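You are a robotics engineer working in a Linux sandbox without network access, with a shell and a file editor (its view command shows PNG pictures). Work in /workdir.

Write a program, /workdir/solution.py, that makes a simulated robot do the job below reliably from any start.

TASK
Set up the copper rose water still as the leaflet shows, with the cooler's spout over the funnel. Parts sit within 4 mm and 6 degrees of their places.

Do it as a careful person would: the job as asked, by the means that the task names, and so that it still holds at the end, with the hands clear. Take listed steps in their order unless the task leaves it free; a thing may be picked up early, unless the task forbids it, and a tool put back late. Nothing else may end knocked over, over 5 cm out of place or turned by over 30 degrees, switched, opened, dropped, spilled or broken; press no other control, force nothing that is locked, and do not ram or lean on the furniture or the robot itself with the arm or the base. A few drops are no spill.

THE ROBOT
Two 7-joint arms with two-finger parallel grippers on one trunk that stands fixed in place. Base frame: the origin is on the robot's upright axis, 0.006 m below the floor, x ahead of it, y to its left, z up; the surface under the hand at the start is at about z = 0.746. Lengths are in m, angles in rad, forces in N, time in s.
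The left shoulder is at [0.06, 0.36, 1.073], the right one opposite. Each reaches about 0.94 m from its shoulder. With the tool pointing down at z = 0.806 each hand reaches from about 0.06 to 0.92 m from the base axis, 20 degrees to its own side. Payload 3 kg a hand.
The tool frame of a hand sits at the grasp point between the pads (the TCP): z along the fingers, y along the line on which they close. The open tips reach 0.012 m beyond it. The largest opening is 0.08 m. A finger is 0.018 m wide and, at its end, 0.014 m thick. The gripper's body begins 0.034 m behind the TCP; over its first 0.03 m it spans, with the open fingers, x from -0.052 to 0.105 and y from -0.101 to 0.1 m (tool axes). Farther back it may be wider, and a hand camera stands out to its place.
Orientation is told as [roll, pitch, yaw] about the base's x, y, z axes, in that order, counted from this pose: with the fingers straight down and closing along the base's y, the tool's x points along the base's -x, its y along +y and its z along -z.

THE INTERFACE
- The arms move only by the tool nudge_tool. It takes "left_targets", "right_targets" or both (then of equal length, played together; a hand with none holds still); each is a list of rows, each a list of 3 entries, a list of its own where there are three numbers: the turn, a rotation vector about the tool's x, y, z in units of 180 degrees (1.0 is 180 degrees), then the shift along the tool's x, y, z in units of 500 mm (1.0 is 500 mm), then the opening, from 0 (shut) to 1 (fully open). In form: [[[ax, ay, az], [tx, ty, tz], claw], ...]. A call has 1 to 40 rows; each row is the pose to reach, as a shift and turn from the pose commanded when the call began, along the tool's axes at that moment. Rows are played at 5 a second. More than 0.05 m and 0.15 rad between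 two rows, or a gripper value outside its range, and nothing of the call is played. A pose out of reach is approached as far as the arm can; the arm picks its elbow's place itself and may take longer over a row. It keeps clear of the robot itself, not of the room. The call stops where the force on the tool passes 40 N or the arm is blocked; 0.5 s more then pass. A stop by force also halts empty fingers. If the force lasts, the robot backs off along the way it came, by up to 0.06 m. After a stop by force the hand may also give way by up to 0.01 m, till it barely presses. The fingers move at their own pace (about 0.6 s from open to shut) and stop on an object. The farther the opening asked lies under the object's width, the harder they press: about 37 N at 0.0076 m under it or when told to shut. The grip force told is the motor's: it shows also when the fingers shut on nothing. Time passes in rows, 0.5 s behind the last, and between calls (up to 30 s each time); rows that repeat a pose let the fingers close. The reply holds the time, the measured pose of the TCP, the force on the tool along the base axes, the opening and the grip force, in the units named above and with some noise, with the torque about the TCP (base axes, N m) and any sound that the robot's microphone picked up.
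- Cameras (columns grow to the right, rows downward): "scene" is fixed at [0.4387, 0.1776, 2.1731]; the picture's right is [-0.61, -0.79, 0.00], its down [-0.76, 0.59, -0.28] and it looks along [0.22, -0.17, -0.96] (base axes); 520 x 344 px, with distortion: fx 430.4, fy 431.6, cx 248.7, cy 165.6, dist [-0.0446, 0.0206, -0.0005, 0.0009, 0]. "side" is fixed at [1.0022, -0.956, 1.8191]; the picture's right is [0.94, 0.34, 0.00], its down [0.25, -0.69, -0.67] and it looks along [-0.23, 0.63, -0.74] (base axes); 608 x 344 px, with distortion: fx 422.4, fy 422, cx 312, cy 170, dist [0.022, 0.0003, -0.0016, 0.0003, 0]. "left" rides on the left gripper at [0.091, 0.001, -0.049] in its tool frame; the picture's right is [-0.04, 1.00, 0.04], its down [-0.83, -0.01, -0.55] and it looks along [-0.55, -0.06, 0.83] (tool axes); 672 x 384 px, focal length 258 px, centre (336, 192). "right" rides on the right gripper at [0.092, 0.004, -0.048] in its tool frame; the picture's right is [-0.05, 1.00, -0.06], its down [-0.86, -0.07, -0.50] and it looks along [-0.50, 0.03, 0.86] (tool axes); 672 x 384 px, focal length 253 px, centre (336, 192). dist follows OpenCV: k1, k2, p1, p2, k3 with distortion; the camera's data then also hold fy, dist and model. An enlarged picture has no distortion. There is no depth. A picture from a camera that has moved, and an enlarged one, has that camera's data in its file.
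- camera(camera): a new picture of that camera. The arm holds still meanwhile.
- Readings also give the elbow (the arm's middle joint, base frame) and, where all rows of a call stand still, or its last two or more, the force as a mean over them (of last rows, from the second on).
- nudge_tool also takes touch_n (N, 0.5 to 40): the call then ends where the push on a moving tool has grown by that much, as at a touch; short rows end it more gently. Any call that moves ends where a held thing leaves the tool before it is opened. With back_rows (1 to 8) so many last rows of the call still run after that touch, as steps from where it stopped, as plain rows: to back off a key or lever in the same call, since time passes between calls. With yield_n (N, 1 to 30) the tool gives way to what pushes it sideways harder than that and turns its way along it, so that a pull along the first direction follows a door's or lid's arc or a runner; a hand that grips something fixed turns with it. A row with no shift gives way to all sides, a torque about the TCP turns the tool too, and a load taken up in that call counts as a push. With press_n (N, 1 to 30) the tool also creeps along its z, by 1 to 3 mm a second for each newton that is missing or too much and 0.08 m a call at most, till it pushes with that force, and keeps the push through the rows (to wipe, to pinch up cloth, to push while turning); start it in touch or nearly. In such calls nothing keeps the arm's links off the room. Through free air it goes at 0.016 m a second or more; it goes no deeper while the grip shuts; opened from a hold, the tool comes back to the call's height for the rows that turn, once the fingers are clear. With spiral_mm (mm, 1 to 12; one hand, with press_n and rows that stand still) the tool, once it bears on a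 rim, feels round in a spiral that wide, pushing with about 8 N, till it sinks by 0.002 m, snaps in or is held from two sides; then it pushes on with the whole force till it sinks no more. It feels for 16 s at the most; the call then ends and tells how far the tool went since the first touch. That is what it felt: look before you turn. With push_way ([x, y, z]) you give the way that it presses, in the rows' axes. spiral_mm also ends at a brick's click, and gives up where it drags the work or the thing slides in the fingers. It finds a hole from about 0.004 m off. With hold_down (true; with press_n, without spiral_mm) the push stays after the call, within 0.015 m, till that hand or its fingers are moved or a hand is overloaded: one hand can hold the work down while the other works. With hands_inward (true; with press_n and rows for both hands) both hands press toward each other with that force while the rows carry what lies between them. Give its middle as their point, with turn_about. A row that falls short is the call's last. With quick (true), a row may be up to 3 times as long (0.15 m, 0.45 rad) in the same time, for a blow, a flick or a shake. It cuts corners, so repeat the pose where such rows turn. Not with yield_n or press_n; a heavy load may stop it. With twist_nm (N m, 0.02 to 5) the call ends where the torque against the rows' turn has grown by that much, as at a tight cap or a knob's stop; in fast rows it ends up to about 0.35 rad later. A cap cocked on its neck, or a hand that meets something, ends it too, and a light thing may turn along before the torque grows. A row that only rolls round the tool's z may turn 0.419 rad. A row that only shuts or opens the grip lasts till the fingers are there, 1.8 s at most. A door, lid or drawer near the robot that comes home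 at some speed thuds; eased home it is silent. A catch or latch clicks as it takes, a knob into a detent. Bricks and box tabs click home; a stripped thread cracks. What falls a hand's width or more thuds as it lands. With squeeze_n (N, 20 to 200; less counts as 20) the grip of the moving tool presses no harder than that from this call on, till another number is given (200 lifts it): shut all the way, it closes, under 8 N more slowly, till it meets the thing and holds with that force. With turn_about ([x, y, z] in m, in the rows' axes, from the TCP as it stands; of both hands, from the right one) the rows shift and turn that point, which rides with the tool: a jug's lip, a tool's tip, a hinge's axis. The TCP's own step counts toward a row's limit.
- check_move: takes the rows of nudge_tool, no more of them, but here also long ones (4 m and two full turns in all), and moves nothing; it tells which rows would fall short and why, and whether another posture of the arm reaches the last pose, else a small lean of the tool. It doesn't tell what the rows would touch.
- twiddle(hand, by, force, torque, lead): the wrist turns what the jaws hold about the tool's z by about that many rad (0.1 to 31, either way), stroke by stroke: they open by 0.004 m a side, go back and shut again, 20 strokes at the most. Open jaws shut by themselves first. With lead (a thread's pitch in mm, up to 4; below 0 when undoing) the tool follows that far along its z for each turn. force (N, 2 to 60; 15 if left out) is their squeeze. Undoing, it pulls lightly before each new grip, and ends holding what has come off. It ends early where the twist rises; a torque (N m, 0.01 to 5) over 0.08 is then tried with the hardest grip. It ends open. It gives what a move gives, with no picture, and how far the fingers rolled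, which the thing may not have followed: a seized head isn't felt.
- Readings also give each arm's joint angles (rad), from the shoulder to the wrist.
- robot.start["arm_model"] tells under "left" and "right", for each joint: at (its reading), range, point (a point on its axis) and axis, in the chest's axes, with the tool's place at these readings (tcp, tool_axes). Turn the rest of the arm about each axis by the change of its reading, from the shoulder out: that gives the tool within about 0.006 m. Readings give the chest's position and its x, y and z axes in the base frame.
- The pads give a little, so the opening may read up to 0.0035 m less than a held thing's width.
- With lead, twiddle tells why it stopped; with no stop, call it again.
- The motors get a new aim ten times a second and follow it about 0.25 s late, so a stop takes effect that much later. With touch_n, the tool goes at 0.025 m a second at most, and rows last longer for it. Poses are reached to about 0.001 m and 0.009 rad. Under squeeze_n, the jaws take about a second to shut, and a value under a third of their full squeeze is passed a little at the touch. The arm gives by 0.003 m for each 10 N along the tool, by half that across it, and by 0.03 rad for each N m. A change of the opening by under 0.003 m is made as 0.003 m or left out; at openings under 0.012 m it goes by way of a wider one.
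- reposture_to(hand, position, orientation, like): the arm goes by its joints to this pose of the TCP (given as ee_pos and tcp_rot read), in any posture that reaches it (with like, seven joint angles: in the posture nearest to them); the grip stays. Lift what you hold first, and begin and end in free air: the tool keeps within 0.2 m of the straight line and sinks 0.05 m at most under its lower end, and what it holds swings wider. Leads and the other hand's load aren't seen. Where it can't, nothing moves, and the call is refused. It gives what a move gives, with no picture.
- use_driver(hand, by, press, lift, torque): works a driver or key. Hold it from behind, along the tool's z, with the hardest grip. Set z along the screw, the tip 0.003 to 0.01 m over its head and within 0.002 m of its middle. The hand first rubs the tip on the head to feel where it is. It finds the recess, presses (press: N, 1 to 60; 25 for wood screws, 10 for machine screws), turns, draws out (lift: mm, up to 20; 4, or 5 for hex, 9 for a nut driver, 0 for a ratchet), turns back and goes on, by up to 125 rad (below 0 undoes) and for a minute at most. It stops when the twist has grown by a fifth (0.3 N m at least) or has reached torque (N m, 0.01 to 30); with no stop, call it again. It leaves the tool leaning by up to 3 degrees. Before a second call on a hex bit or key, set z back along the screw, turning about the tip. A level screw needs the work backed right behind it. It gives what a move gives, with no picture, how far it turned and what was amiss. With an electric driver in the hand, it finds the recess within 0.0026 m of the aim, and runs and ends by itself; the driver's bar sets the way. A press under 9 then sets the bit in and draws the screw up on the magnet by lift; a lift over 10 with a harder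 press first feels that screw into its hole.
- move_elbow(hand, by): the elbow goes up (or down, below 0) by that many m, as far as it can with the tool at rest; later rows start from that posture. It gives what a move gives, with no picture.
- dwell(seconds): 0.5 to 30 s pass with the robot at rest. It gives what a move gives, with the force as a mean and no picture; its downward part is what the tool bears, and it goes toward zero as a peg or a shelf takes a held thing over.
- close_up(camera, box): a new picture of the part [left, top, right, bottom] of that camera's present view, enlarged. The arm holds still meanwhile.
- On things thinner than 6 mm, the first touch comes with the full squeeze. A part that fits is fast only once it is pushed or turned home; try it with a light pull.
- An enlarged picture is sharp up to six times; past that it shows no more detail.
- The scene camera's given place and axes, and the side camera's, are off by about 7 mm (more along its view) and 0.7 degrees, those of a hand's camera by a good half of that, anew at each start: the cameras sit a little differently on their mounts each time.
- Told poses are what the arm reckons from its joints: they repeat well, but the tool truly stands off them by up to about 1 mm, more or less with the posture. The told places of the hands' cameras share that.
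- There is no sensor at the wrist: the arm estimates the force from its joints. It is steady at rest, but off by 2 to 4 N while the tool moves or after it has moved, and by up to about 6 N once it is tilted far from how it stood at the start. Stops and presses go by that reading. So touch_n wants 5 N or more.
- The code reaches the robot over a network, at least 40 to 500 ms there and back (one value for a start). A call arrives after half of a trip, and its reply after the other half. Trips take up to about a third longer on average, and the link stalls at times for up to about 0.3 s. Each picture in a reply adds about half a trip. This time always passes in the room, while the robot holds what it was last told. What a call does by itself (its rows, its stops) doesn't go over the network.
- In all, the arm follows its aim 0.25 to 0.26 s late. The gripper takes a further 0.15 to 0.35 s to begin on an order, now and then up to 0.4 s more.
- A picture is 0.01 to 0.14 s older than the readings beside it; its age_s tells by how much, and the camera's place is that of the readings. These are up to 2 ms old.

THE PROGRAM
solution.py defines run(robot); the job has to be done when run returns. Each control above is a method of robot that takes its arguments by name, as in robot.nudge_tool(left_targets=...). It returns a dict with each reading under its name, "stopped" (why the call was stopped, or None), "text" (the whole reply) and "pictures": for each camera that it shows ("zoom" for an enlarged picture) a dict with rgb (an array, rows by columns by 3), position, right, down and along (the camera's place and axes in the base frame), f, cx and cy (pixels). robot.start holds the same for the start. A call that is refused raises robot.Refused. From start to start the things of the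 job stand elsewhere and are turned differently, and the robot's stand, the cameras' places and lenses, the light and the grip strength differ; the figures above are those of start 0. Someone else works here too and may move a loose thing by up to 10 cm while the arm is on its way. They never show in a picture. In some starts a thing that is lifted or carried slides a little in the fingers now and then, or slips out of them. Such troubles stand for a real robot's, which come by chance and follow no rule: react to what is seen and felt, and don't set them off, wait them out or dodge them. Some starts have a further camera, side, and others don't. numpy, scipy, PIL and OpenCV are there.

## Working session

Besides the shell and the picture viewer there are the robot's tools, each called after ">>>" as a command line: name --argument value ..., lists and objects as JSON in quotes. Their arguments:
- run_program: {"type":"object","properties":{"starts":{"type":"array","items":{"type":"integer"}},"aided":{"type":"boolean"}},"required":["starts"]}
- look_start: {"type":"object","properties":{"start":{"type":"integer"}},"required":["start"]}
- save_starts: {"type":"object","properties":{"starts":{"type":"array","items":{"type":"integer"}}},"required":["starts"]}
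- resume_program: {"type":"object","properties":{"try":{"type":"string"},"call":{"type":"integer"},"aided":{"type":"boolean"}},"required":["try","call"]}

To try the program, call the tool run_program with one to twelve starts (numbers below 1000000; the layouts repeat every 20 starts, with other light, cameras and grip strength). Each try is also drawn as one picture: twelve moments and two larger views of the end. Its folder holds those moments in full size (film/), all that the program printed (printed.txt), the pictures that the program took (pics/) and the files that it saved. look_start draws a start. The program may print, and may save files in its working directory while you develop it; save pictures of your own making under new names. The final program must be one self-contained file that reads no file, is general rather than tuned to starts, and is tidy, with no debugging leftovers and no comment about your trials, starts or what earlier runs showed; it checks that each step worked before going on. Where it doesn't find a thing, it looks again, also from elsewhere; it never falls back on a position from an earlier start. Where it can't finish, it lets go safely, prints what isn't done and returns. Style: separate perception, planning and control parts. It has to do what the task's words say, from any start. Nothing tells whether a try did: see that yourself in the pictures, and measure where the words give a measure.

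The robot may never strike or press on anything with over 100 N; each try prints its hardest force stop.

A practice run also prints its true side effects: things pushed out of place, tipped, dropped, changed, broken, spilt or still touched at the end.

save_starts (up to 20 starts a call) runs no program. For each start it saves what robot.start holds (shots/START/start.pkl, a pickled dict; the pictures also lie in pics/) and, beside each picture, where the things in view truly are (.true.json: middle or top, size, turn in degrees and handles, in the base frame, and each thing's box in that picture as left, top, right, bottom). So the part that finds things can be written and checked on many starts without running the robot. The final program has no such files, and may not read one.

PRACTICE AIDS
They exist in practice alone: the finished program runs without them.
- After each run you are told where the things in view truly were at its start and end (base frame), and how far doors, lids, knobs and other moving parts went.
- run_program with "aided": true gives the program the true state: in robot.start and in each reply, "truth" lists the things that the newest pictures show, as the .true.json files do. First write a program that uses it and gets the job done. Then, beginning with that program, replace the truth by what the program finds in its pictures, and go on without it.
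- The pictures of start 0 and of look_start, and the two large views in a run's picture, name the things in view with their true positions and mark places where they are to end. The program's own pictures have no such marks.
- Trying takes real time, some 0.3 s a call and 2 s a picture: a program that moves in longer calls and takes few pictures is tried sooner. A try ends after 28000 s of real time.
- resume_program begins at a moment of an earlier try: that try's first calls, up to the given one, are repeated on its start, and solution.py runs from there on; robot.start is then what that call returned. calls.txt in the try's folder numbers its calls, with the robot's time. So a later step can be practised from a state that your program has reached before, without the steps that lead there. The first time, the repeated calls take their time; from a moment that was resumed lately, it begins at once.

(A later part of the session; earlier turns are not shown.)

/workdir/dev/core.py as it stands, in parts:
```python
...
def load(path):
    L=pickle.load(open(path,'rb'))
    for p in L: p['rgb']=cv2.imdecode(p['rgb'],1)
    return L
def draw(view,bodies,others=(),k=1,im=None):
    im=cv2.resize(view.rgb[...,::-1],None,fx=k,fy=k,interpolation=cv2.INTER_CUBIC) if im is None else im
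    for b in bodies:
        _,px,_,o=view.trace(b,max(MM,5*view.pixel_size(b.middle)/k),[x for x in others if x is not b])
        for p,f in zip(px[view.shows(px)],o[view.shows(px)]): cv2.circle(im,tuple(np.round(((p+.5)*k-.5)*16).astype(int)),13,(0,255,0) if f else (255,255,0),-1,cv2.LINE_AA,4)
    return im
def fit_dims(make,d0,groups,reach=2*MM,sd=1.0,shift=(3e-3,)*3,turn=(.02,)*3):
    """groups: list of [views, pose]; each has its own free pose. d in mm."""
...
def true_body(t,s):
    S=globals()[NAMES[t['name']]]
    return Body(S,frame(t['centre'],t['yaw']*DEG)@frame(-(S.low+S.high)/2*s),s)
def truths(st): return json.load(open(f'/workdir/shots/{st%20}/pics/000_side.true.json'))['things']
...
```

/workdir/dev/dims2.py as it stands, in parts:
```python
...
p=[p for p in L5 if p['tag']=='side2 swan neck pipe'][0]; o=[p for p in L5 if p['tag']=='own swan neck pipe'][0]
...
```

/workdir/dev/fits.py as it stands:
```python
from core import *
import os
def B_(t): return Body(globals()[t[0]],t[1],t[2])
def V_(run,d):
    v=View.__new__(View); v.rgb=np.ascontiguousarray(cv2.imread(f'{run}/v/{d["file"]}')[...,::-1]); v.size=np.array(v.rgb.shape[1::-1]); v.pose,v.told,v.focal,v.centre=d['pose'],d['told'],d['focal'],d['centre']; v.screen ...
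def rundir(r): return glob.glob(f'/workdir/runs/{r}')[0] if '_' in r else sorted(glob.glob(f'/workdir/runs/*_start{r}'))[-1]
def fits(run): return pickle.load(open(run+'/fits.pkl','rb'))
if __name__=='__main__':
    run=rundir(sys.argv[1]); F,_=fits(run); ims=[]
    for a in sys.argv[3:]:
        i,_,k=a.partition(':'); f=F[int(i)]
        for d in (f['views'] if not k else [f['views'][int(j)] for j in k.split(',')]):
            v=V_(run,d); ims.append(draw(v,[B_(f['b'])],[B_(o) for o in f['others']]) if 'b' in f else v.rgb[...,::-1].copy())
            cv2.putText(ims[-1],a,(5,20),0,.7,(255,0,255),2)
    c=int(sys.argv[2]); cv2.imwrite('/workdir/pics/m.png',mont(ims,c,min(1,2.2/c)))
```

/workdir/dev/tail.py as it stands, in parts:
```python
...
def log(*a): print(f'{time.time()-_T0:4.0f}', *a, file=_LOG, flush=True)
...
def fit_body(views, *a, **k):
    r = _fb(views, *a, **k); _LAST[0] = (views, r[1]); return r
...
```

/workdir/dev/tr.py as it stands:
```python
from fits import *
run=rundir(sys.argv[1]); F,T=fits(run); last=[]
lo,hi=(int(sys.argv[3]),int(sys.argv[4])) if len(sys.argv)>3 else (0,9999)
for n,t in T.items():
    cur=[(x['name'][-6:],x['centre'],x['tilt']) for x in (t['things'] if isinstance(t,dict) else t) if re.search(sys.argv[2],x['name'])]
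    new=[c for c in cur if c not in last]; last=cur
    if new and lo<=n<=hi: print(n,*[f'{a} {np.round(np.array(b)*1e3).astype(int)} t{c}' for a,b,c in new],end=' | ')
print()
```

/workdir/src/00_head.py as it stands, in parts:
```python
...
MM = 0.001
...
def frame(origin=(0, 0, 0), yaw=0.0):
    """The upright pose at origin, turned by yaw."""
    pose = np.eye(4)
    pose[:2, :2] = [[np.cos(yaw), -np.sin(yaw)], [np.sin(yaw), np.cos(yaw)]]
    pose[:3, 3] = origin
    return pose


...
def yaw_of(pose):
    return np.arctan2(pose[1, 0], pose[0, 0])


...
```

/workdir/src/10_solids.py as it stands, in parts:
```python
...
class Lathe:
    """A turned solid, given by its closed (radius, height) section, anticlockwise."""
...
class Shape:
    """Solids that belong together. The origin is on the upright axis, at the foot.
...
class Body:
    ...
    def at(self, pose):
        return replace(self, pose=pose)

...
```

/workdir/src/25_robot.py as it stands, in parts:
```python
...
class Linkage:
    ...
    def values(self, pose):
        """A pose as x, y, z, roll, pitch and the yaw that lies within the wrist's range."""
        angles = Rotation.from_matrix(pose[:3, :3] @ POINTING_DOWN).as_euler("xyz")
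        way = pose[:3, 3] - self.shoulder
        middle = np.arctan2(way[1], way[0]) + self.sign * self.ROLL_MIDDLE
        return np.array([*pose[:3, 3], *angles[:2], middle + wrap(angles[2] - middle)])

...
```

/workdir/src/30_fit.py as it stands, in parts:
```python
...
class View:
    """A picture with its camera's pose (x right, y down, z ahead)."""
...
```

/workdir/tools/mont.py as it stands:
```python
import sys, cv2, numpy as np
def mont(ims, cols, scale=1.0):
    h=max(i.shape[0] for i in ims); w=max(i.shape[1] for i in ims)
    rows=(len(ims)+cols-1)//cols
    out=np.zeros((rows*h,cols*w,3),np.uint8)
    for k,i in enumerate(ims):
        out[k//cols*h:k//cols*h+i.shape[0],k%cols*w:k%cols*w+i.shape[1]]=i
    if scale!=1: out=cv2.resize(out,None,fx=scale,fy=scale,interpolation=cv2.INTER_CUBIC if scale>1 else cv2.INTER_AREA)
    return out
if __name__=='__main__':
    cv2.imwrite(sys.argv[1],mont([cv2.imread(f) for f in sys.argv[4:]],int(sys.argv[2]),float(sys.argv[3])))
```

```bash
cd /workdir && awk '/== column/,0' runs/016_start1/log.txt | cut -c1-190 && python dev/tr.py 1 column; ls runs/016_start1; head -c 1500 runs/016_start1/calls.txt
```

```text
 596 == column left hold 0 cost 3.4 pitch,yaw [30. 90.] 
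 599      mv c228 t568 r n18  [ 615.7 -202.  1079.9] [-0.2  8.4 88.1] F [ 0.8 -2.1  0.6] w 16.8 q [-0.1  0.1  0.4  1.9 -0.2  1.2 -1.1] 
 601      mv c229 t573 r n17  [ 421.2 -331.  1079.8] [-0.2  0.1  0.2] F [-0.1 -1.9  1.3] w 16.8 q [-0.3 -0.6  0.3  2.6  0.2  1.1 -0.1] 
 603      mv c230 t577 l n13  [ 598.2  291.4 1081.1] [ 0.5 23.9 72.1] F [ 0.3 -1.4 -0.3] w 75.9 q [ 0.7  0.1 -0.7  2.   0.5  1.3  1.1] 
 604      mv c231 t580 l n13  [643.7 281.6 892. ] [ 0.  30.  89.7] F [ 2.8 -0.6  2. ] w 75.9 q [ 0.6  0.5 -0.6  2.   1.   1.   0.9] 
 605   fit #52 column 1 q 0.79 d [0.5 0.2 1.4] at [643.4 280.5 775.4] tilt [-0.5 -1.3] yaw -0.0
 607      mv c233 t585 l n13 {'touch_n': 10} [644.7 280.9 843.2] [-1.1 28.9 89.6] F [ 2.5 -2.3  0.6] w 75.9 q [ 0.6  0.6 -0.6  2.   1.1  0.9  0.8] 
 608      mv c234 t586 l n2  [646.  279.9 843.3] [-1.1 28.9 89.6] F [ 2.3 -2.5 -0.5] w 75.9 q [ 0.6  0.6 -0.6  2.   1.1  0.9  0.8] 
 609   fit #53 column 2 q 0.78 d [-0.   0.1 -0.4] at [643.4 280.6 775.1] tilt [-0.4 -1.3] yaw -0.0
 611      mv c236 t590 l n12 {'touch_n': 10} [644.4 280.8 803.3] [-1.1 28.9 89.6] F [ 2.1 -0.2 -1.6] w 75.9 q [ 0.6  0.7 -0.6  2.   1.2  0.9  0.8] 
 611      mv c237 t592 l n2  [645.9 280.4 803.2] [-1.1 28.9 89.6] F [ 0.2  0.9 -2.5] w 75.9 q [ 0.6  0.7 -0.6  2.   1.2  0.9  0.8] 
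 612   fit #54 column 3 q 0.77 d [ 0.  -0.  -0.2] at [643.4 280.5 774.9] tilt [-0.6 -1.1] yaw -0.0
 614      mv c239 t594 l n4 {'touch_n': 10} [644.4 280.5 803.3] [-1.1 28.9 89.6] F [ 2.5 -0.4 -2.3] w 75.9 q [ 0.6  0.7 -0.6  2.   1.2  0.9  0.8] 
 614      mv c240 t596 l n2  [646.  279.7 803.6] [-1.  28.9 89.6] F [ 2.1  0.1 -0.6] w 75.9 q [ 0.6  0.7 -0.6  2.   1.2  0.9  0.8] 
 616      mv c241 t598 l n5  [645.9 279.7 803.7] [-1.3 29.2 89.5] F [ 1.5  0.1 -0.5] w 57.7 q [ 0.6  0.7 -0.6  2.   1.2  0.9  0.8] 
 619      mv c242 t601 l n10  [645.7 279.5 843. ] [-1.3 29.2 89.5] F [ 1.7 -0.2 -1.6] w 57.7 q [ 0.6  0.6 -0.6  2.   1.1  0.9  0.8] 
 620   load #55 q 0.79 d [ 1.3 -2.5 -0.6] rot [0.4 0.2 0. ] foot [ 2.8 -1.   1.2] tilt [-0.9 -1. ]
 626      mv c244 t607 l n18  [692.  195.6 980.2] [-0.5 29.4  4.3] F [-1.1 -0.3 -0.2] w 57.4 q [ 0.5  0.8 -0.5  1.1  0.4  1.8  0.1] 
 631      mv c245 t611 l n18  [757.2  81.4 982.9] [  -0.5   29.6 -114.8] F [ 0.4 -2.8 -1.5] w 57.4 q [ 0.7  0.8 -0.4  1.2 -0.3  1.2 -1.4] 
 635      mv c246 t616 l n18  [808.3  -7.1 980.9] [ -0.1  30.2 152.9] F [ 2.4 -3.6 -1.1] w 57.4 q [ 0.3  0.8  0.2  1.3 -0.2  0.5 -3. ] 
 639      mv c248 t619 l n8  [771.8 -78.4 980.2] [ -0.5  30.4 152.7] F [ 2.4 -1.5 -1.5] w 57.4 q [ 0.4  0.8  0.2  1.3 -0.3  0.5 -2.9] 
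 640   fit #56 boiler 2 q 0.89 d [ 0.6 -0.1  0.8] at [826.4 -62.2 862.8] tilt [ 0.1 -0.1] yaw -46.7
 643      mv c250 t623 l n8  [825.6 -61.  965.9] [ -0.5  30.4 152.7] F [ 1.7 -2.5 -0.1] w 57.4 q [ 0.4  1.   0.2  1.  -0.3  0.6 -3. ] 
 644   load #57 q 0.57 d [ 0.7 -0.3  0.3] rot [ 0.5 -0.9  0.3] foot [0.3 0.9 0.1] tilt [ 0.2 -1. ]
 647      mv c252 t625 l n5  [825.9 -61.5 962.4] [  0.6  31.  153.2] F [ 0.  -2.  -0.7] w 57.4 q [ 0.4  1.   0.2  1.  -0.3  0.6 -3. ] 
 652      mv c253 t628 l n15 {'touch_n': 7} [825.7 -61.4 954.5] [  0.6  31.  153.2] F [ 0.1 -1.4 -1.5] w 57.4 q [ 0.4  1.   0.2  1.  -0.3  0.6 -3. ] STOP stopped in row 8 (left hand): the fo
 656      mv c254 t631 l n12 {'touch_n': 14} [825.9 -62.  953.6] [  0.1  31.5 153. ] F [ 2.  -2.4 -2.3] w 57.4 q [ 0.4  1.   0.2  1.  -0.3  0.6 -3. ] STOP stopped in row 8 (left hand): the f
 661      mv c255 t633 l n7  [824.8 -61.8 966.5] [  0.9  30.6 153.9] F [ 2.5 -1.5 -3.5] w 57.4 q [ 0.4  1.   0.2  1.  -0.3  0.6 -3. ] 
 662 SETBACK slid
 662   load #58 q 0.55 d [0.5 0.  0.2] rot [-0.3 -1.2 -0.2] foot [-0.8 -0.   0. ] tilt [ 1.8 -0.1]
 662 end
1 column [643 280 775] t0 | 241 column [646 280 775] t0 | 242 column [646 280 814] t0 | 244 column [692 196 950] t1 | 245 column [757  82 947] t1 | 246 column [809  -7 945] t2 | 248 column [773 -79 945] t2 | 250 column [826 -61 930] t2 | 252 column [827 -62 927] t3 | 253 column [826 -62 919] t1 | 254 column [826 -62 918] t0 | 255 column [824 -62 931] t1 | 
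calls.txt
film
film.png
fits.pkl
log.txt
pics
printed.txt
solution.py
v
1 2.5 s nudge_tool
2 6.5 s nudge_tool
3 6.8 s camera
4 11.8 s nudge_tool
5 12.1 s camera
6 17.0 s nudge_tool
7 17.2 s camera
8 22.2 s nudge_tool
9 22.5 s camera
10 26.9 s nudge_tool
11 27.1 s camera
12 31.5 s nudge_tool
13 31.8 s camera
14 36.9 s nudge_tool
15 40.8 s nudge_tool
16 41.0 s camera
17 46.0 s nudge_tool
18 46.3 s camera
19 51.2 s nudge_tool
20 51.5 s camera
21 56.5 s nudge_tool
22 56.8 s camera
23 61.2 s nudge_tool
24 61.5 s camera
25 65.8 s nudge_tool
26 66.1 s camera
27 78.6 s nudge_tool
28 78.9 s close_up
29 83.8 s nudge_tool
30 84.0 s close_up
31 89.0 s nudge_tool
32 89.3 s close_up
33 94.2 s nudge_tool
34 94.5 s close_up
35 98.9 s nudge_tool
36 99.2 s close_up
37 103.6 s nudge_tool
38 103.9 s close_up
39 109.9 s nudge_tool
40 113.7 s nudge_tool
41 114.0 s close_up
42 119.0 s nudge_tool
43 119.2 s close_up
44 124.2 s nudge_tool
45 124.5 s close_up
46 129.4 s nudge_tool
47 129.7 s close_up
48 134.0 s nudge_tool
49 134.3 s close_up
50 138.6 s nudge_tool
51 138.9 s close_up
52 144.0 s nudge_tool
53 150.5 s nudge_tool
54 151.1 s close_up
55 155.2 s nudge_tool
56 155.7 s close_up
57 159.4 s nudge_tool
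58 160.0 s close_up
59 162.1 s nudge_tool
60 164.5 s nudge_tool
61 167.4 s nudge_tool
62 167.9 s close_up
63 172.2 s nudge_tool
64 176.0 s nudge_tool
65 176.5 s close_up
66 179.2 s nudge_tool
67 180.0 s close_up
68 183.1 s nudge_tool
69 183.5 s close_up
70 185.8 s nudge_tool
71 188.8 s nudge_tool
72 191.4 s nudge_tool
73 191.9 s close_up
74 194.7 s nudge_tool
75 197.5
```

```bash
cd /workdir && python dev/fits.py 1 2 54 55 57 58
```

```text
(no output)
```

View /workdir/pics/m.png

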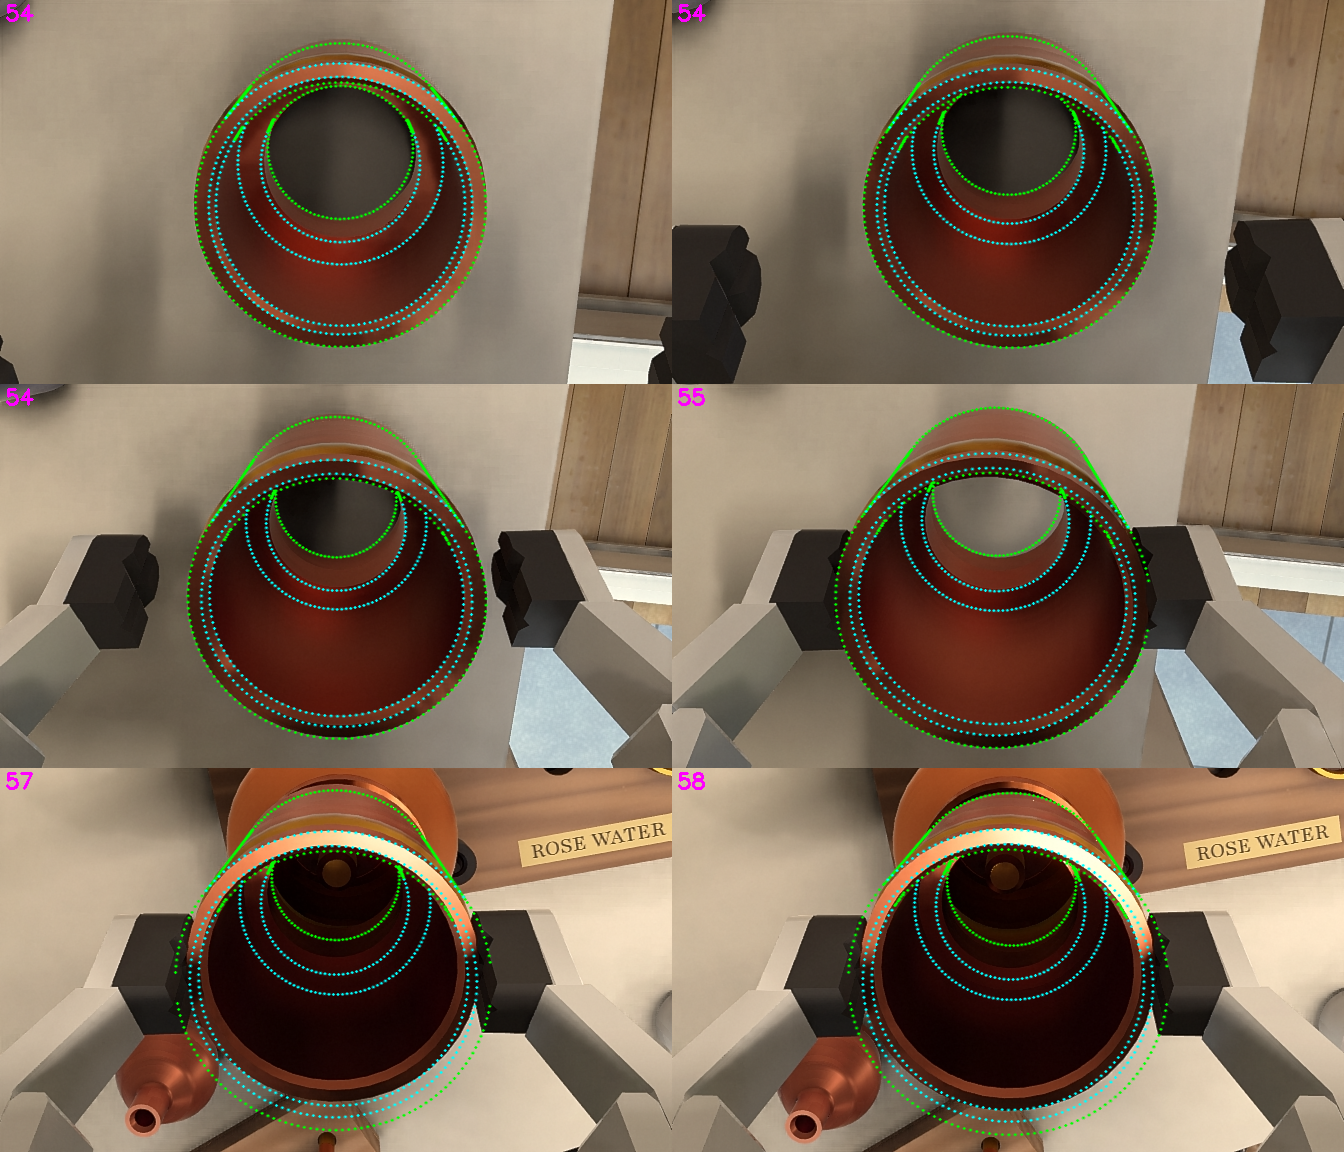

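```bash
cd /workdir
cat > dev/t2.py <<'EOF'
from fits import *
# single newest view vs all views
for st in (1,2):
    run=rundir(st.__str__()); F,T=fits(run)
    for i,f in enumerate(F):
        if f['kind']=='fit' and len(f['views'])==3:
            vs=[V_(run,d) for d in f['views']]; b=B_(f['b']); b=b.at(frame(b.origin,yaw_of(b.pose))); o=[B_(x) for x in f['others']]
            t=(0,0,.03*bool(b.shape.period))
            m,q=fit_body(vs,b,(2*MM,)*3,t,3*MM,o,frame(b.middle))
            print(st,i,f['name'][:8].ljust(8),f'{q:.2f}',*[(lambda r:f'| {np.round((r[0].middle-m.middle)*1e3,1)} {r[1]:.2f}')(fit_body([v],m,(2*MM,2*MM,MM),t,3*MM,o,frame(b.middle))) for v in vs])
EOF
cd dev && python t2.py
```

```text
1 3 burner   0.88 | [-0.   0.   0.1] 0.90 | [-0.1 -0.   0.1] 0.89 | [ 0.1 -0.1 -0. ] 0.88
1 10 first le 0.94 | [-0.  0.  1.] 0.95 | [-0.1 -0.1  0.5] 0.95 | [-0.2 -0.2  0.1] 0.94
1 17 second l 0.92 | [0.  0.2 0.8] 0.96 | [0.1 0.4 0.7] 0.96 | [-0.2  0.2  0. ] 0.95
1 24 third le 0.93 | [-0.5 -0.2  0.9] 0.96 | [-0.3 -0.2  0.7] 0.96 | [-0.4 -0.1  0.1] 0.93
1 31 ring     0.83 | [-0.   0.   0.1] 0.85 | [0.  0.1 0.1] 0.84 | [ 0.  -0.1 -0. ] 0.84
1 40 boiler   0.83 | [-0.  -0.1 -0.4] 0.87 | [ 0.1  0.  -0.1] 0.82 | [-0.1 -0.1  0. ] 0.83
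1 47 sieve pl 0.85 | [-0.2  0.  -0.1] 0.87 | [ 0.2 -0.  -0.1] 0.90 | [ 0.2 -0.  -0.2] 0.88
1 54 column   0.74 | [ 0.  -0.1  0.8] 0.74 | [-0.  -0.1  0.2] 0.75 | [-0.   0.1 -0.2] 0.80
2 3 burner   0.89 | [-0.1 -0.   0.2] 0.90 | [0.1 0.1 0.2] 0.91 | [0.3 0.1 0.2] 0.93
2 10 first le 0.92 | [-0.1  0.1  0.8] 0.94 | [-0.1  0.1  0.8] 0.95 | [ 0.   0.2 -0. ] 0.94
2 17 second l 0.91 | [-0.   0.3  1.1] 0.95 | [0.2 0.5 0.8] 0.94 | [0.2 0.4 0.4] 0.94
2 24 third le 0.93 | [ 0.1 -0.6  0.9] 0.96 | [ 0.3 -0.4  0.3] 0.96 | [ 0.2 -0.3  0.1] 0.96
2 31 ring     0.72 | [-0.2  0.1  0.1] 0.71 | [ 0.1 -0.   0. ] 0.75 | [ 0.1 -0.  -0.1] 0.73
2 40 boiler   0.76 | [-0.2  0.  -0.5] 0.79 | [ 0.1  0.  -0.4] 0.78 | [-0.  -0.1  0.1] 0.80
2 47 sieve pl 0.79 | [0. 0. 0.] 0.82 | [-0.   0.1  0.1] 0.82 | [-0.1 -0.3  0.3] 0.84
```

```bash
cd /workdir && cat dev/dims2.py | head -40; python - <<'EOF'
import sys; sys.path[:0]=['dev']
from core import *
for r in ('005','006'):
    L=load(f'runs/{r}_start0/log.pkl'); print(r,len(L),sorted(set(re.sub(r'\d+$','',p['tag']) for p in L)))
EOF
```

```text
from core import *
M={h:np.load(f'dev/M{h}.npy') for h in('left','right')}
L5=load('runs/005_start0/log.pkl'); L7=load('runs/007_start0/log.pkl'); s=.959
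def tiles(b): 
    V=[View(p,M[p['cam']]) for p in L7 if p['tag'] in('tile','full')]
    return [v for v in V if v.shows(v.project(b.corners)).mean()>.3 and norm(v.eye-b.middle)<.5]
ims=[]
def go(name,e,d,pose,extra=(),reach=4*MM,sd=4,show=(0,1,2),pre=False):
    make=lambda v: eval(e,{**globals(),**dict(zip(d,v))}); v=list(d.values())
    b=Body(make(v),pose,s); V=[View(p,M[p['cam']]) for p in L5 if p['tag']=='on '+name]+tiles(b)
    if pre: b,q=fit_body(V,b,[.002]*3,[.01,.01,.03],4*MM); print((b.origin-pose[:3,3])*1e3,tilt_of(b.pose)/DEG)
    G=[(V,b.pose,s)]+list(extra)
    v,_,B,Q=fit_dims(make,v,G,reach=reach,sd=sd,shift=[.0006,.0006,.0003],turn=[.002,.002,.03])
    G=[([x],B[0].pose,s) for x in V]+[(g[0],c.pose,s) for g,c in zip(G[1:],B[1:])]
    v,e_,B,Q=fit_dims(make,v,G,reach=1.5*MM,sd=2,shift=[.0004]*3,turn=[.003]*3)
    print(name,' '.join(f"{k}={x:.1f}"+('?' if t>.4 else '') for k,x,t in zip(d,v,e_)),Q.mean())
    for k in show:
        w=G[k][0][0]; px=w.project(B[k].corners); c=(px.min(0)+px.max(0))/2; z=max(1,min(3,int(440/np.ptp(px,axis=0).max())))
        ims.append(cv2.getRectSubPix(draw(w,[B[k]],k=z),(460,340),tuple(c*z))[::-1,::-1])
    return make(v)
pe="Shape(Lathe([(0,s0),(r,s0),(r,H),(i1,H),(i0,H-(i1-i0)),(i0,H-19),(0,H-19)],(sx,0)),Tube([(0,z0),(0,z1),(a1,b1),(a2,b2),(a3,b3),(a4,b4),(X,z2),(X,1)],t))"
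pd=dict(s0=72,r=7,H=100,i1=4.1,i0=2.9,sx=44,z0=41,z1=74.4,a1=3.5,b1=80.6,a2=11,b2=82.5,a3=117.5,b3=47.5,a4=123.5,b4=42,X=125,z2=35,t=4.7)
pose=frame([.680,.1368,.750],83*DEG)@frame([-.06,0,0])
p=[p for p in L5 if p['tag']=='side2 swan neck pipe'][0]; o=[p for p in L5 if p['tag']=='own swan neck pipe'][0]
def tool(p): X=frame(p['arms']['left'][0]); X[:3,:3]=p['arms']['left'][1]; return X
w=pose.copy(); w[2,3]=tool(o)[2,3]-.085; v=View(p,M['right']); c=Body(eval(pe,{**globals(),**pd}),tool(p)@inverse(tool(o))@w,s); pv=v.pose.copy(); pv[:3,3]=c.middle
c,q=fit_body([v],c,[.003,.003,.0003],[.005,.005,.03],5*MM,pivot=pv)
go('swan neck pipe',pe,pd,pose,[([v],c.pose,s)],reach=3*MM,sd=2,show=(0,2,-1),pre=True)
go('swan neck pipe',"Shape(Block((x0,-w,-4),(x1,w,h),[(125,0,6)]),Block((-b,-c,h),(b,c,h2),[(0,0,6)]))",dict(x0=-22.5,x1=147.5,w=30,h=14,b=19,c=20,h2=54),pose)
go('x',"Shape(Block((-l,-w,0),(l,w,h)))",dict(l=67,w=25,h=22),frame([.637,-.4205,.7462],np.arctan2(.086,-.010)))
go('x',"Shape(Block((-l,-w,0),(l2,w,h)))",dict(l=106,l2=94,w=30,h=24),frame([.8805,-.4275,.7462],np.arctan2(-.067,-.0025)))
go('copper cooler',"Shape(Lathe([(0,0),(r-1,0),(r,1),(r,H),(i1,H),(i0,H-(i1-i0)),(i0,h0),(0,h0)]),Tube([(29,z0),(x1-3,z1),(x1,z1-3.5),(x1,z2)],t))",dict(r=30.8,H=75,i1=28,i0=26.5,h0=12,z0=21,x1=62.5,z1=17.7,z2=4,t=3),frame([.726,-.3415,.7462],-85*DEG)@frame([-.017,0,0]),reach=3*MM,sd=2,pre=True)
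cv2.imwrite('pics/m.png',mont(ims,6,.7))
005 101 ['on blue phial', 'on cooling coil', 'on copper boiler', 'on copper column', 'on copper cooler', 'on copper dome', 'on petal sieve', 'on sieve plate', 'on small funnel', 'on spirit burner', 'on swan neck pipe', 'on thermometer', 'on tripod leg', 'on tripod ring', 'on wooden pillar', 'own blue phial', 'own cooling coil', 'own copper boiler', 'own copper column', 'own copper cooler', 'own copper dome', 'own petal sieve', 'own sieve plate', 'own small funnel', 'own spirit burner', 'own swan neck pipe', 'own thermometer', 'own tripod leg', 'own wooden pillar', 'side blue phial', 'side cooling coil', 'side copper boiler', 'side copper column', 'side copper cooler', 'side copper dome', 'side petal sieve', 'side sieve plate', 'side small funnel', 'side spirit burner', 'side swan neck pipe', 'side thermometer', 'side tripod leg', 'side wooden pillar', 'side2 blue phial', 'side2 cooling coil', 'side2 copper boiler', 'side2 copper column', 'side2 copper cooler', 'side2 copper dome', 'side2 petal sieve', 'side2 sieve plate', 'side2 small funnel', 'side2 spirit burner', 'side2 swan neck pipe', 'side2 thermometer', 'side2 tripod leg', 'side2 wooden pillar', 'under blue phial', 'under cooling coil', 'under copper boiler', 'under copper column', 'under copper cooler', 'under copper dome', 'under petal sieve', 'under sieve plate', 'under small funnel', 'under spirit burner', 'under swan neck pipe', 'under thermometer', 'under tripod leg', 'under wooden pillar']
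006 49 ['on copper column', 'on copper cooler', 'on petal sieve', 'on small funnel', 'on thermometer', 'on tripod leg', 'on wooden pillar', 'own copper column', 'own copper cooler', 'own petal sieve', 'own small funnel', 'own thermometer', 'own tripod leg', 'own wooden pillar', 'side copper column', 'side copper cooler', 'side petal sieve', 'side small funnel', 'side thermometer', 'side tripod leg', 'side wooden pillar', 'side2 copper column', 'side2 copper cooler', 'side2 petal sieve', 'side2 small funnel', 'side2 thermometer', 'side2 tripod leg', 'side2 wooden pillar', 'under copper column', 'under copper cooler', 'under petal sieve', 'under small funnel', 'under thermometer', 'under tripod leg', 'under wooden pillar']
```

```bash
cd /workdir && python - <<'EOF'
import sys; sys.path[:0]=['dev']
from core import *
ims=[]
for r,names in (('006','copper column|copper cooler|petal sieve|small funnel|thermometer|wooden pillar'),('005','copper dome|cooling coil|swan neck pipe')):
    L=load(f'runs/{r}_start0/log.pkl')
    for p in L:
        if re.fullmatch(f'(side2|under) ({names})',p['tag']): ims.append(np.ascontiguousarray(p['rgb'][::-1,::-1,::-1][:,150:522]))
cv2.imwrite('pics/m.png',mont(ims,6,.72))
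EOF
```

```text
(no output)
```

View /workdir/pics/m.png

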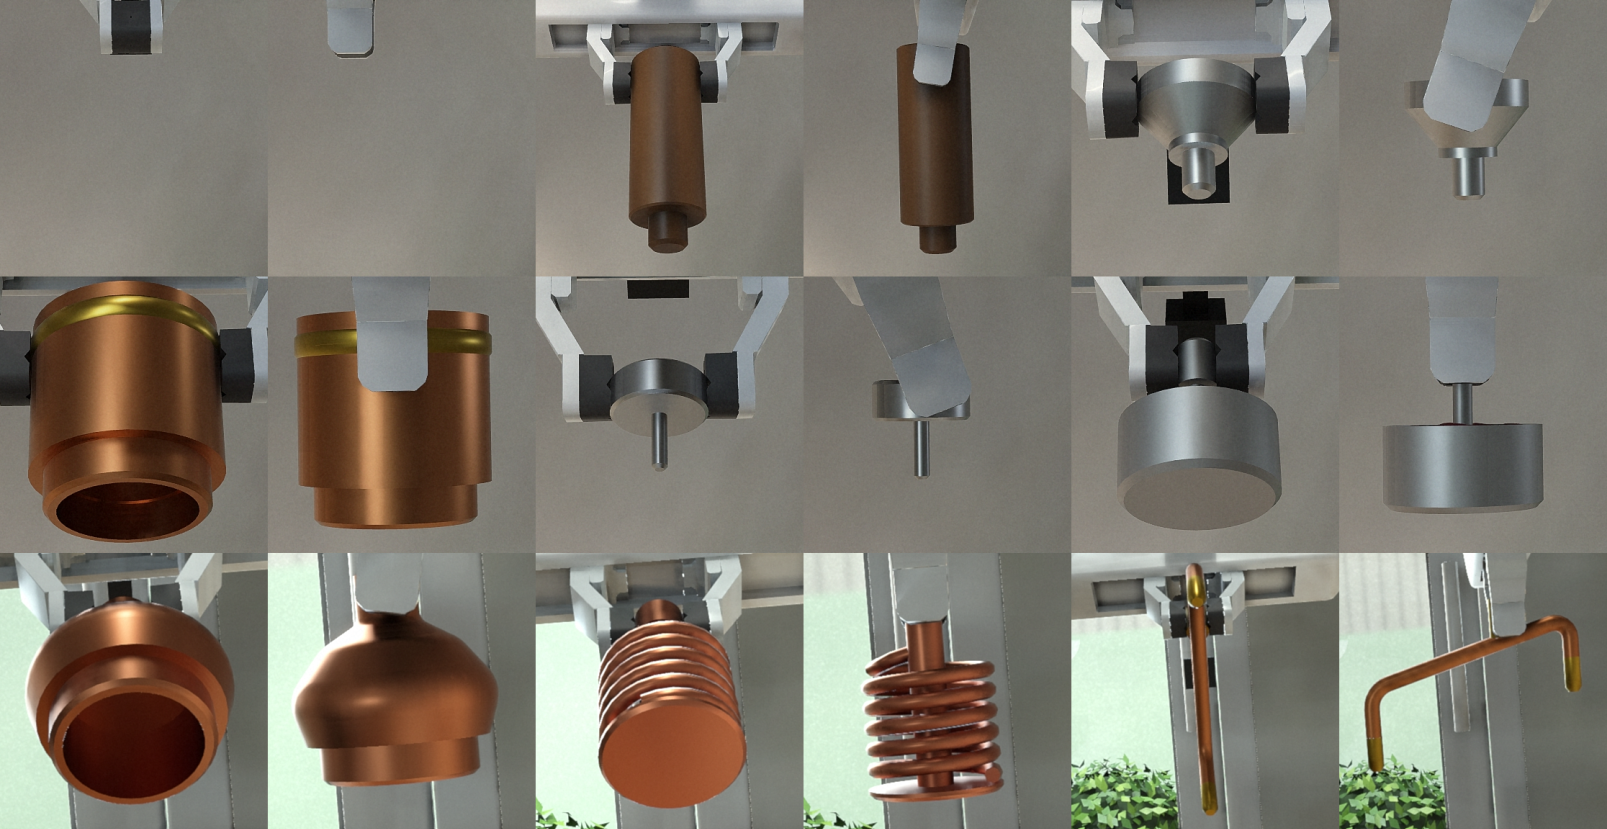

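```bash
cd /workdir && cat > dev/dims3.py <<'EOF'
from fits import *
def gather(name,runs='*',kinds=('fit',),minq=.6,maxn=40,table=True):
    G=[]
    for run in sorted(glob.glob(f'/workdir/runs/{runs}/fits.pkl'))[::-1]:
        run=run[:-9]; F,_=fits(run); seen=set()
        for f in F:
            if f['kind'] in kinds and f.get('name')==name and f['q']>minq and (not table or f['b'][1][2,3]<.77):
                b=B_(f['b']); d=f['views'][-1]
                if os.path.exists(f'{run}/v/{d["file"]}'): G.append(([V_(run,d)],frame(b.middle,yaw_of(b.pose))@frame(-(b.shape.low+b.shape.high)/2*b.scale),b.scale))
                if len(G)>=maxn: return G
    return G
def go(e,d,G,sd=1.5,reach=2*MM,turn=.002,show=6):
    make=lambda v: eval(e,{**globals(),**dict(zip(d,v))})
    v,e_,B,Q=fit_dims(make,list(d.values()),G,reach=reach,sd=sd,shift=[.001,.001,.0005],turn=[turn,turn,.02])
    print(len(G),' '.join(f"{k}={x:.1f}"+('?' if t>.4 else '') for k,x,t in zip(d,v,e_)),Q.mean(),Q.min())
    cv2.imwrite('/workdir/pics/m.png',mont([draw(G[k][0][0],[B[k]]) for k in np.linspace(0,len(G)-1,min(show,len(G))).astype(int)],2,1))
if __name__=='__main__':
    go("Shape(Lathe([(a,0),(23.3,0),(24.8,1.5),(24.8,12),(r,12),(r,z0),(rb,z0+2),(rb,z1-2),(r,z1),(r,H),(i1,H),(i0,H-(i1-i0)),(i0,h),(a,h)]))",dict(a=19.6,r=29.3,z0=50.5,rb=29.9,z1=57.5,H=62,i1=26.6,i0=25.3,h=21.2),gather('column','016*'))
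EOF
cd dev && python dims3.py
```

```text
4 a=19.3 r=30.1 z0=50.7? rb=30.1 z1=57.6? H=58.8 i1=27.2 i0=25.9 h=18.3 0.8173801807756722 0.7744282639057638
```

View /workdir/pics/m.png

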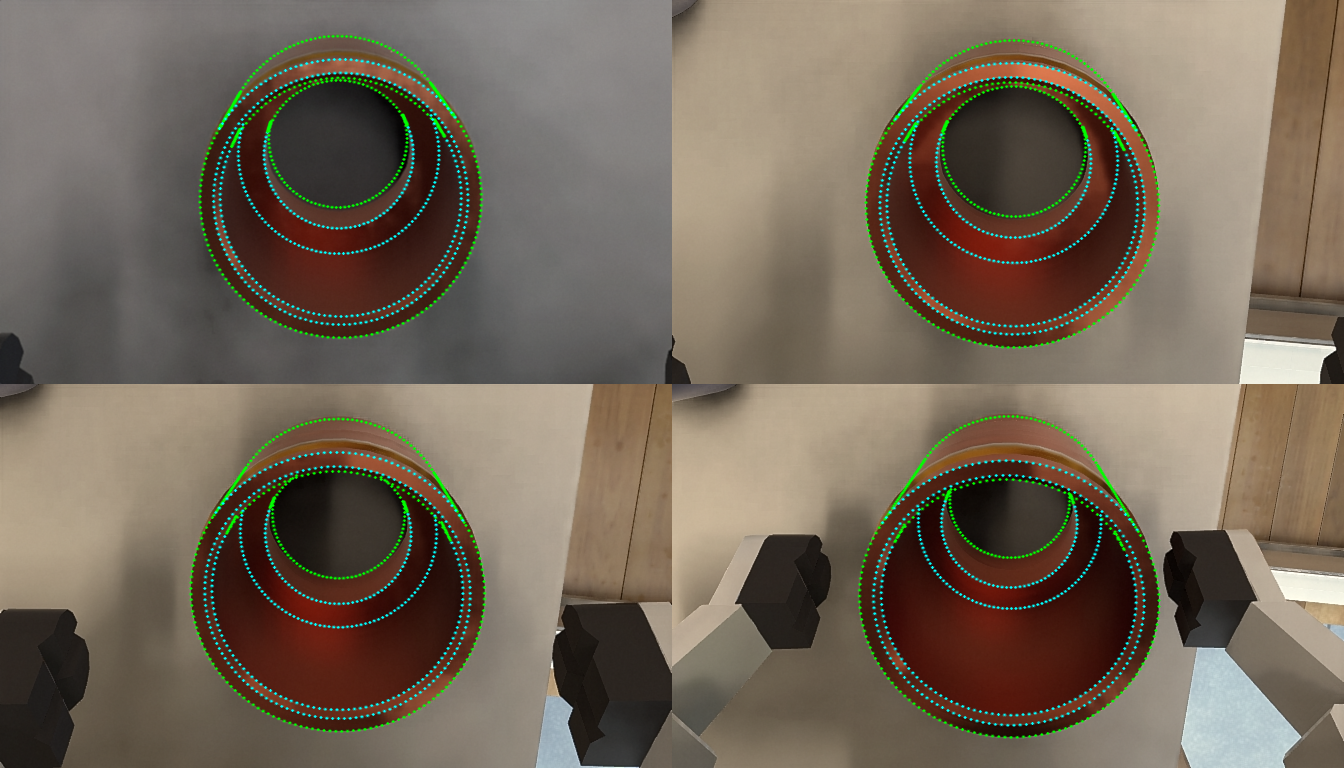

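```bash
cd /workdir/dev && grep -h stock ../runs/016*/log.txt && python - <<'EOF'
from dims3 import *
for st in (0,1,2): print([(t['name'][-6:],np.round(np.array(t['size'])*1e3)) for t in truths(st) if re.search('column|boiler|petal|cooler',t['name'])])
G=gather('column','016*')
M={h:np.load(f'M{h}.npy') for h in('left','right')}
t=[t for t in truths(0) if 'column' in t['name']][0]
for r in ('005','006'):
  for p in load(f'../runs/{r}_start0/log.pkl'):
    if p['tag']=='on copper column':
        v=View(p,M[p['cam']]); b,q=fit_body([v],true_body(t,.959),(.002,.002,.0005),(0,0,0),4*MM); print(q,b.origin); G.append(([v],b.pose,.959))
go("Shape(Lathe([(a,0),(23.3,0),(24.8,1.5),(24.8,12),(r,12),(r,z0),(rb,z0+2),(rb,z1-2),(r,z1),(r,H),(i1,H),(i0,H-(i1-i0)),(i0,h),(a,h)]))",dict(a=19.6,r=29.3,z0=50.5,rb=29.9,z1=57.5,H=62,i1=26.6,i0=25.3,h=20),G,sd=np.array([1,.3,1,1,1,.01,1,1,2]))
EOF
```

```text
 257 stock #0 scale 0.9572 level 0.7467 missing []
 267 stock #0 scale 0.9949 level 0.7432 missing []
 257 stock #0 scale 0.9635 level 0.7440 missing []
 263 stock #0 scale 0.9731 level 0.7388 missing []
[('boiler', array([86., 86., 69.])), ('column', array([57., 57., 59.])), (' sieve', array([47., 47., 52.])), ('cooler', array([94., 59., 72.]))]
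[('boiler', array([90., 90., 72.])), ('column', array([59., 59., 62.])), (' sieve', array([48., 48., 54.])), ('cooler', array([98., 62., 75.]))]
[('boiler', array([87., 87., 70.])), ('column', array([57., 57., 60.])), (' sieve', array([47., 47., 52.])), ('cooler', array([95., 60., 72.]))]
0.8976974277759086 [ 0.74 -0.45  0.75]
0.8115231713777328 [ 0.74 -0.45  0.75]
0.8208530819966188 [ 0.74 -0.45  0.75]
0.8654359200754018 [ 0.74 -0.45  0.75]
0.8115827191786227 [ 0.73 -0.45  0.75]
0.7983690122185011 [ 0.74 -0.45  0.75]
10 a=18.8 r=29.4 z0=49.1 rb=29.8 z1=61.6 H=62.0 i1=26.5 i0=25.3 h=22.4 0.8345833427068031 0.7975530812007153
```

View /workdir/pics/m.png

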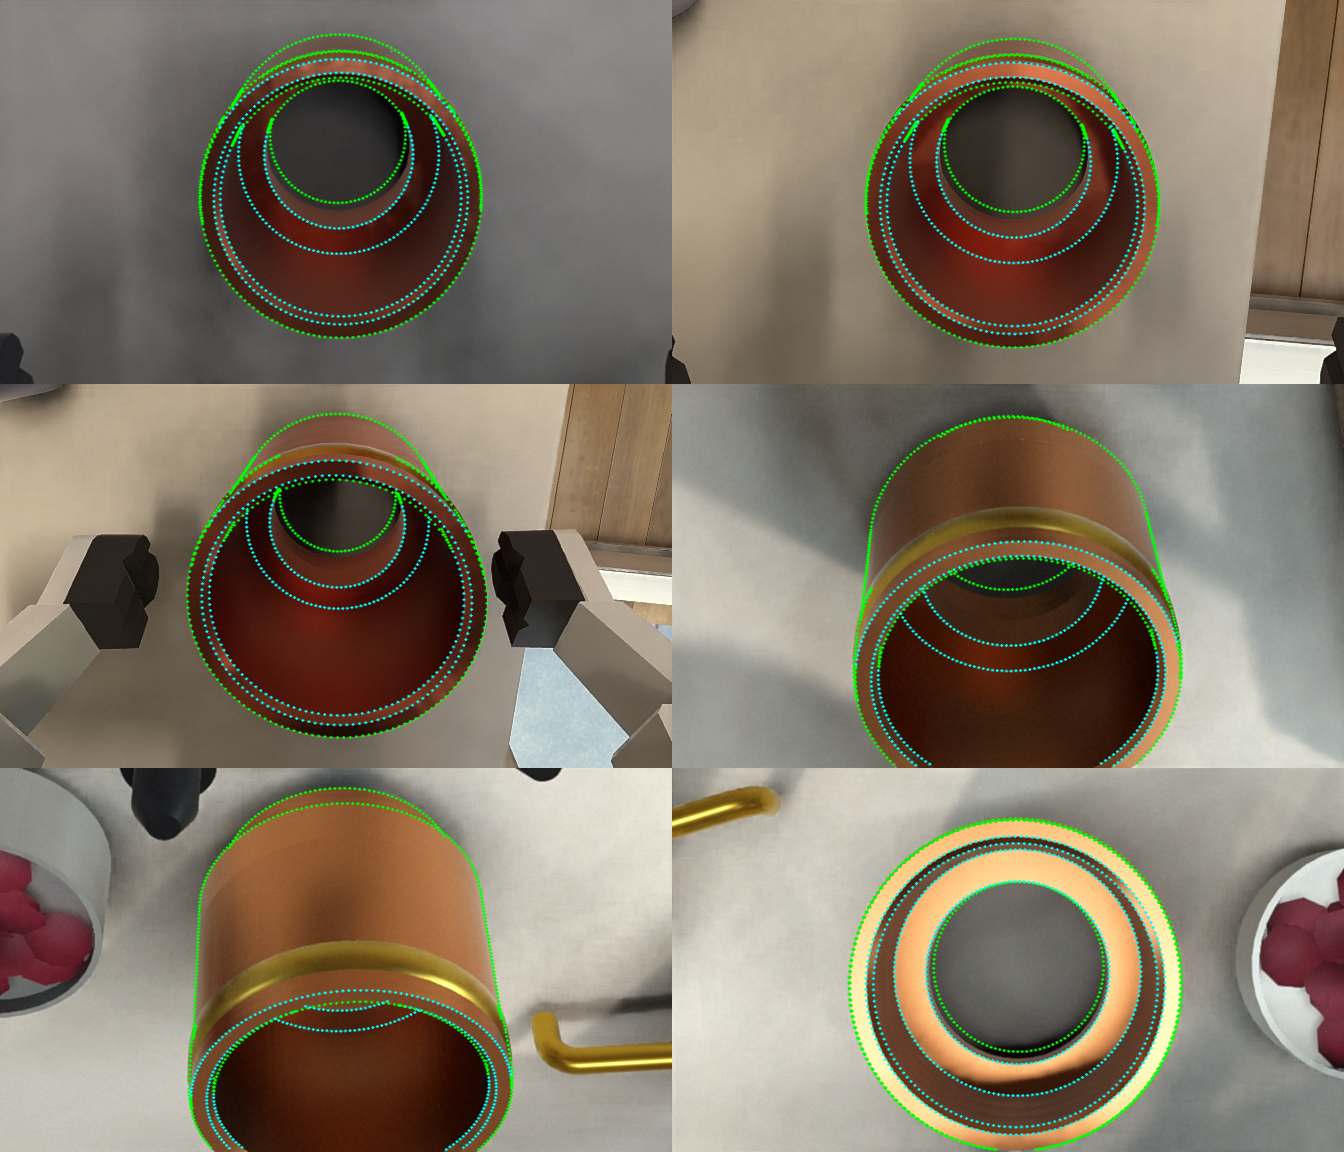

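```bash
cd /workdir/dev && python - <<'EOF'
from dims3 import *
G=gather('column','016*')
M={h:np.load(f'M{h}.npy') for h in('left','right')}
t=[t for t in truths(0) if 'column' in t['name']][0]
for r in ('005','006'):
  for p in load(f'../runs/{r}_start0/log.pkl'):
    if p['tag']=='on copper column':
        v=View(p,M[p['cam']]); b,q=fit_body([v],true_body(t,.959),(.002,.002,.0005),(0,0,0),4*MM); G.append(([v],b.pose,.959))
go("Shape(Lathe([(a0,0),(23.3,0),(24.8,1.5),(24.8,12),(r,12),(r,50.5),(rb,52.5),(rb,55.5),(r,57.5),(r,62),(i1,62),(i0,62-(i1-i0)),(i0,h),(a,h),(a,h2),(a0,h2)]))",dict(a=18.8,a0=20.5,h2=12,r=29.3,rb=29.8,i1=26.6,i0=25.3,h=22),G,sd=np.array([1,1,2,.3,1,1,1,2]))
EOF
```

```text
10 a=18.8 a0=20.9 h2=12.2 r=29.4 rb=30.1 i1=26.5 i0=25.3 h=22.3 0.8723861368791054 0.829703371812957
```

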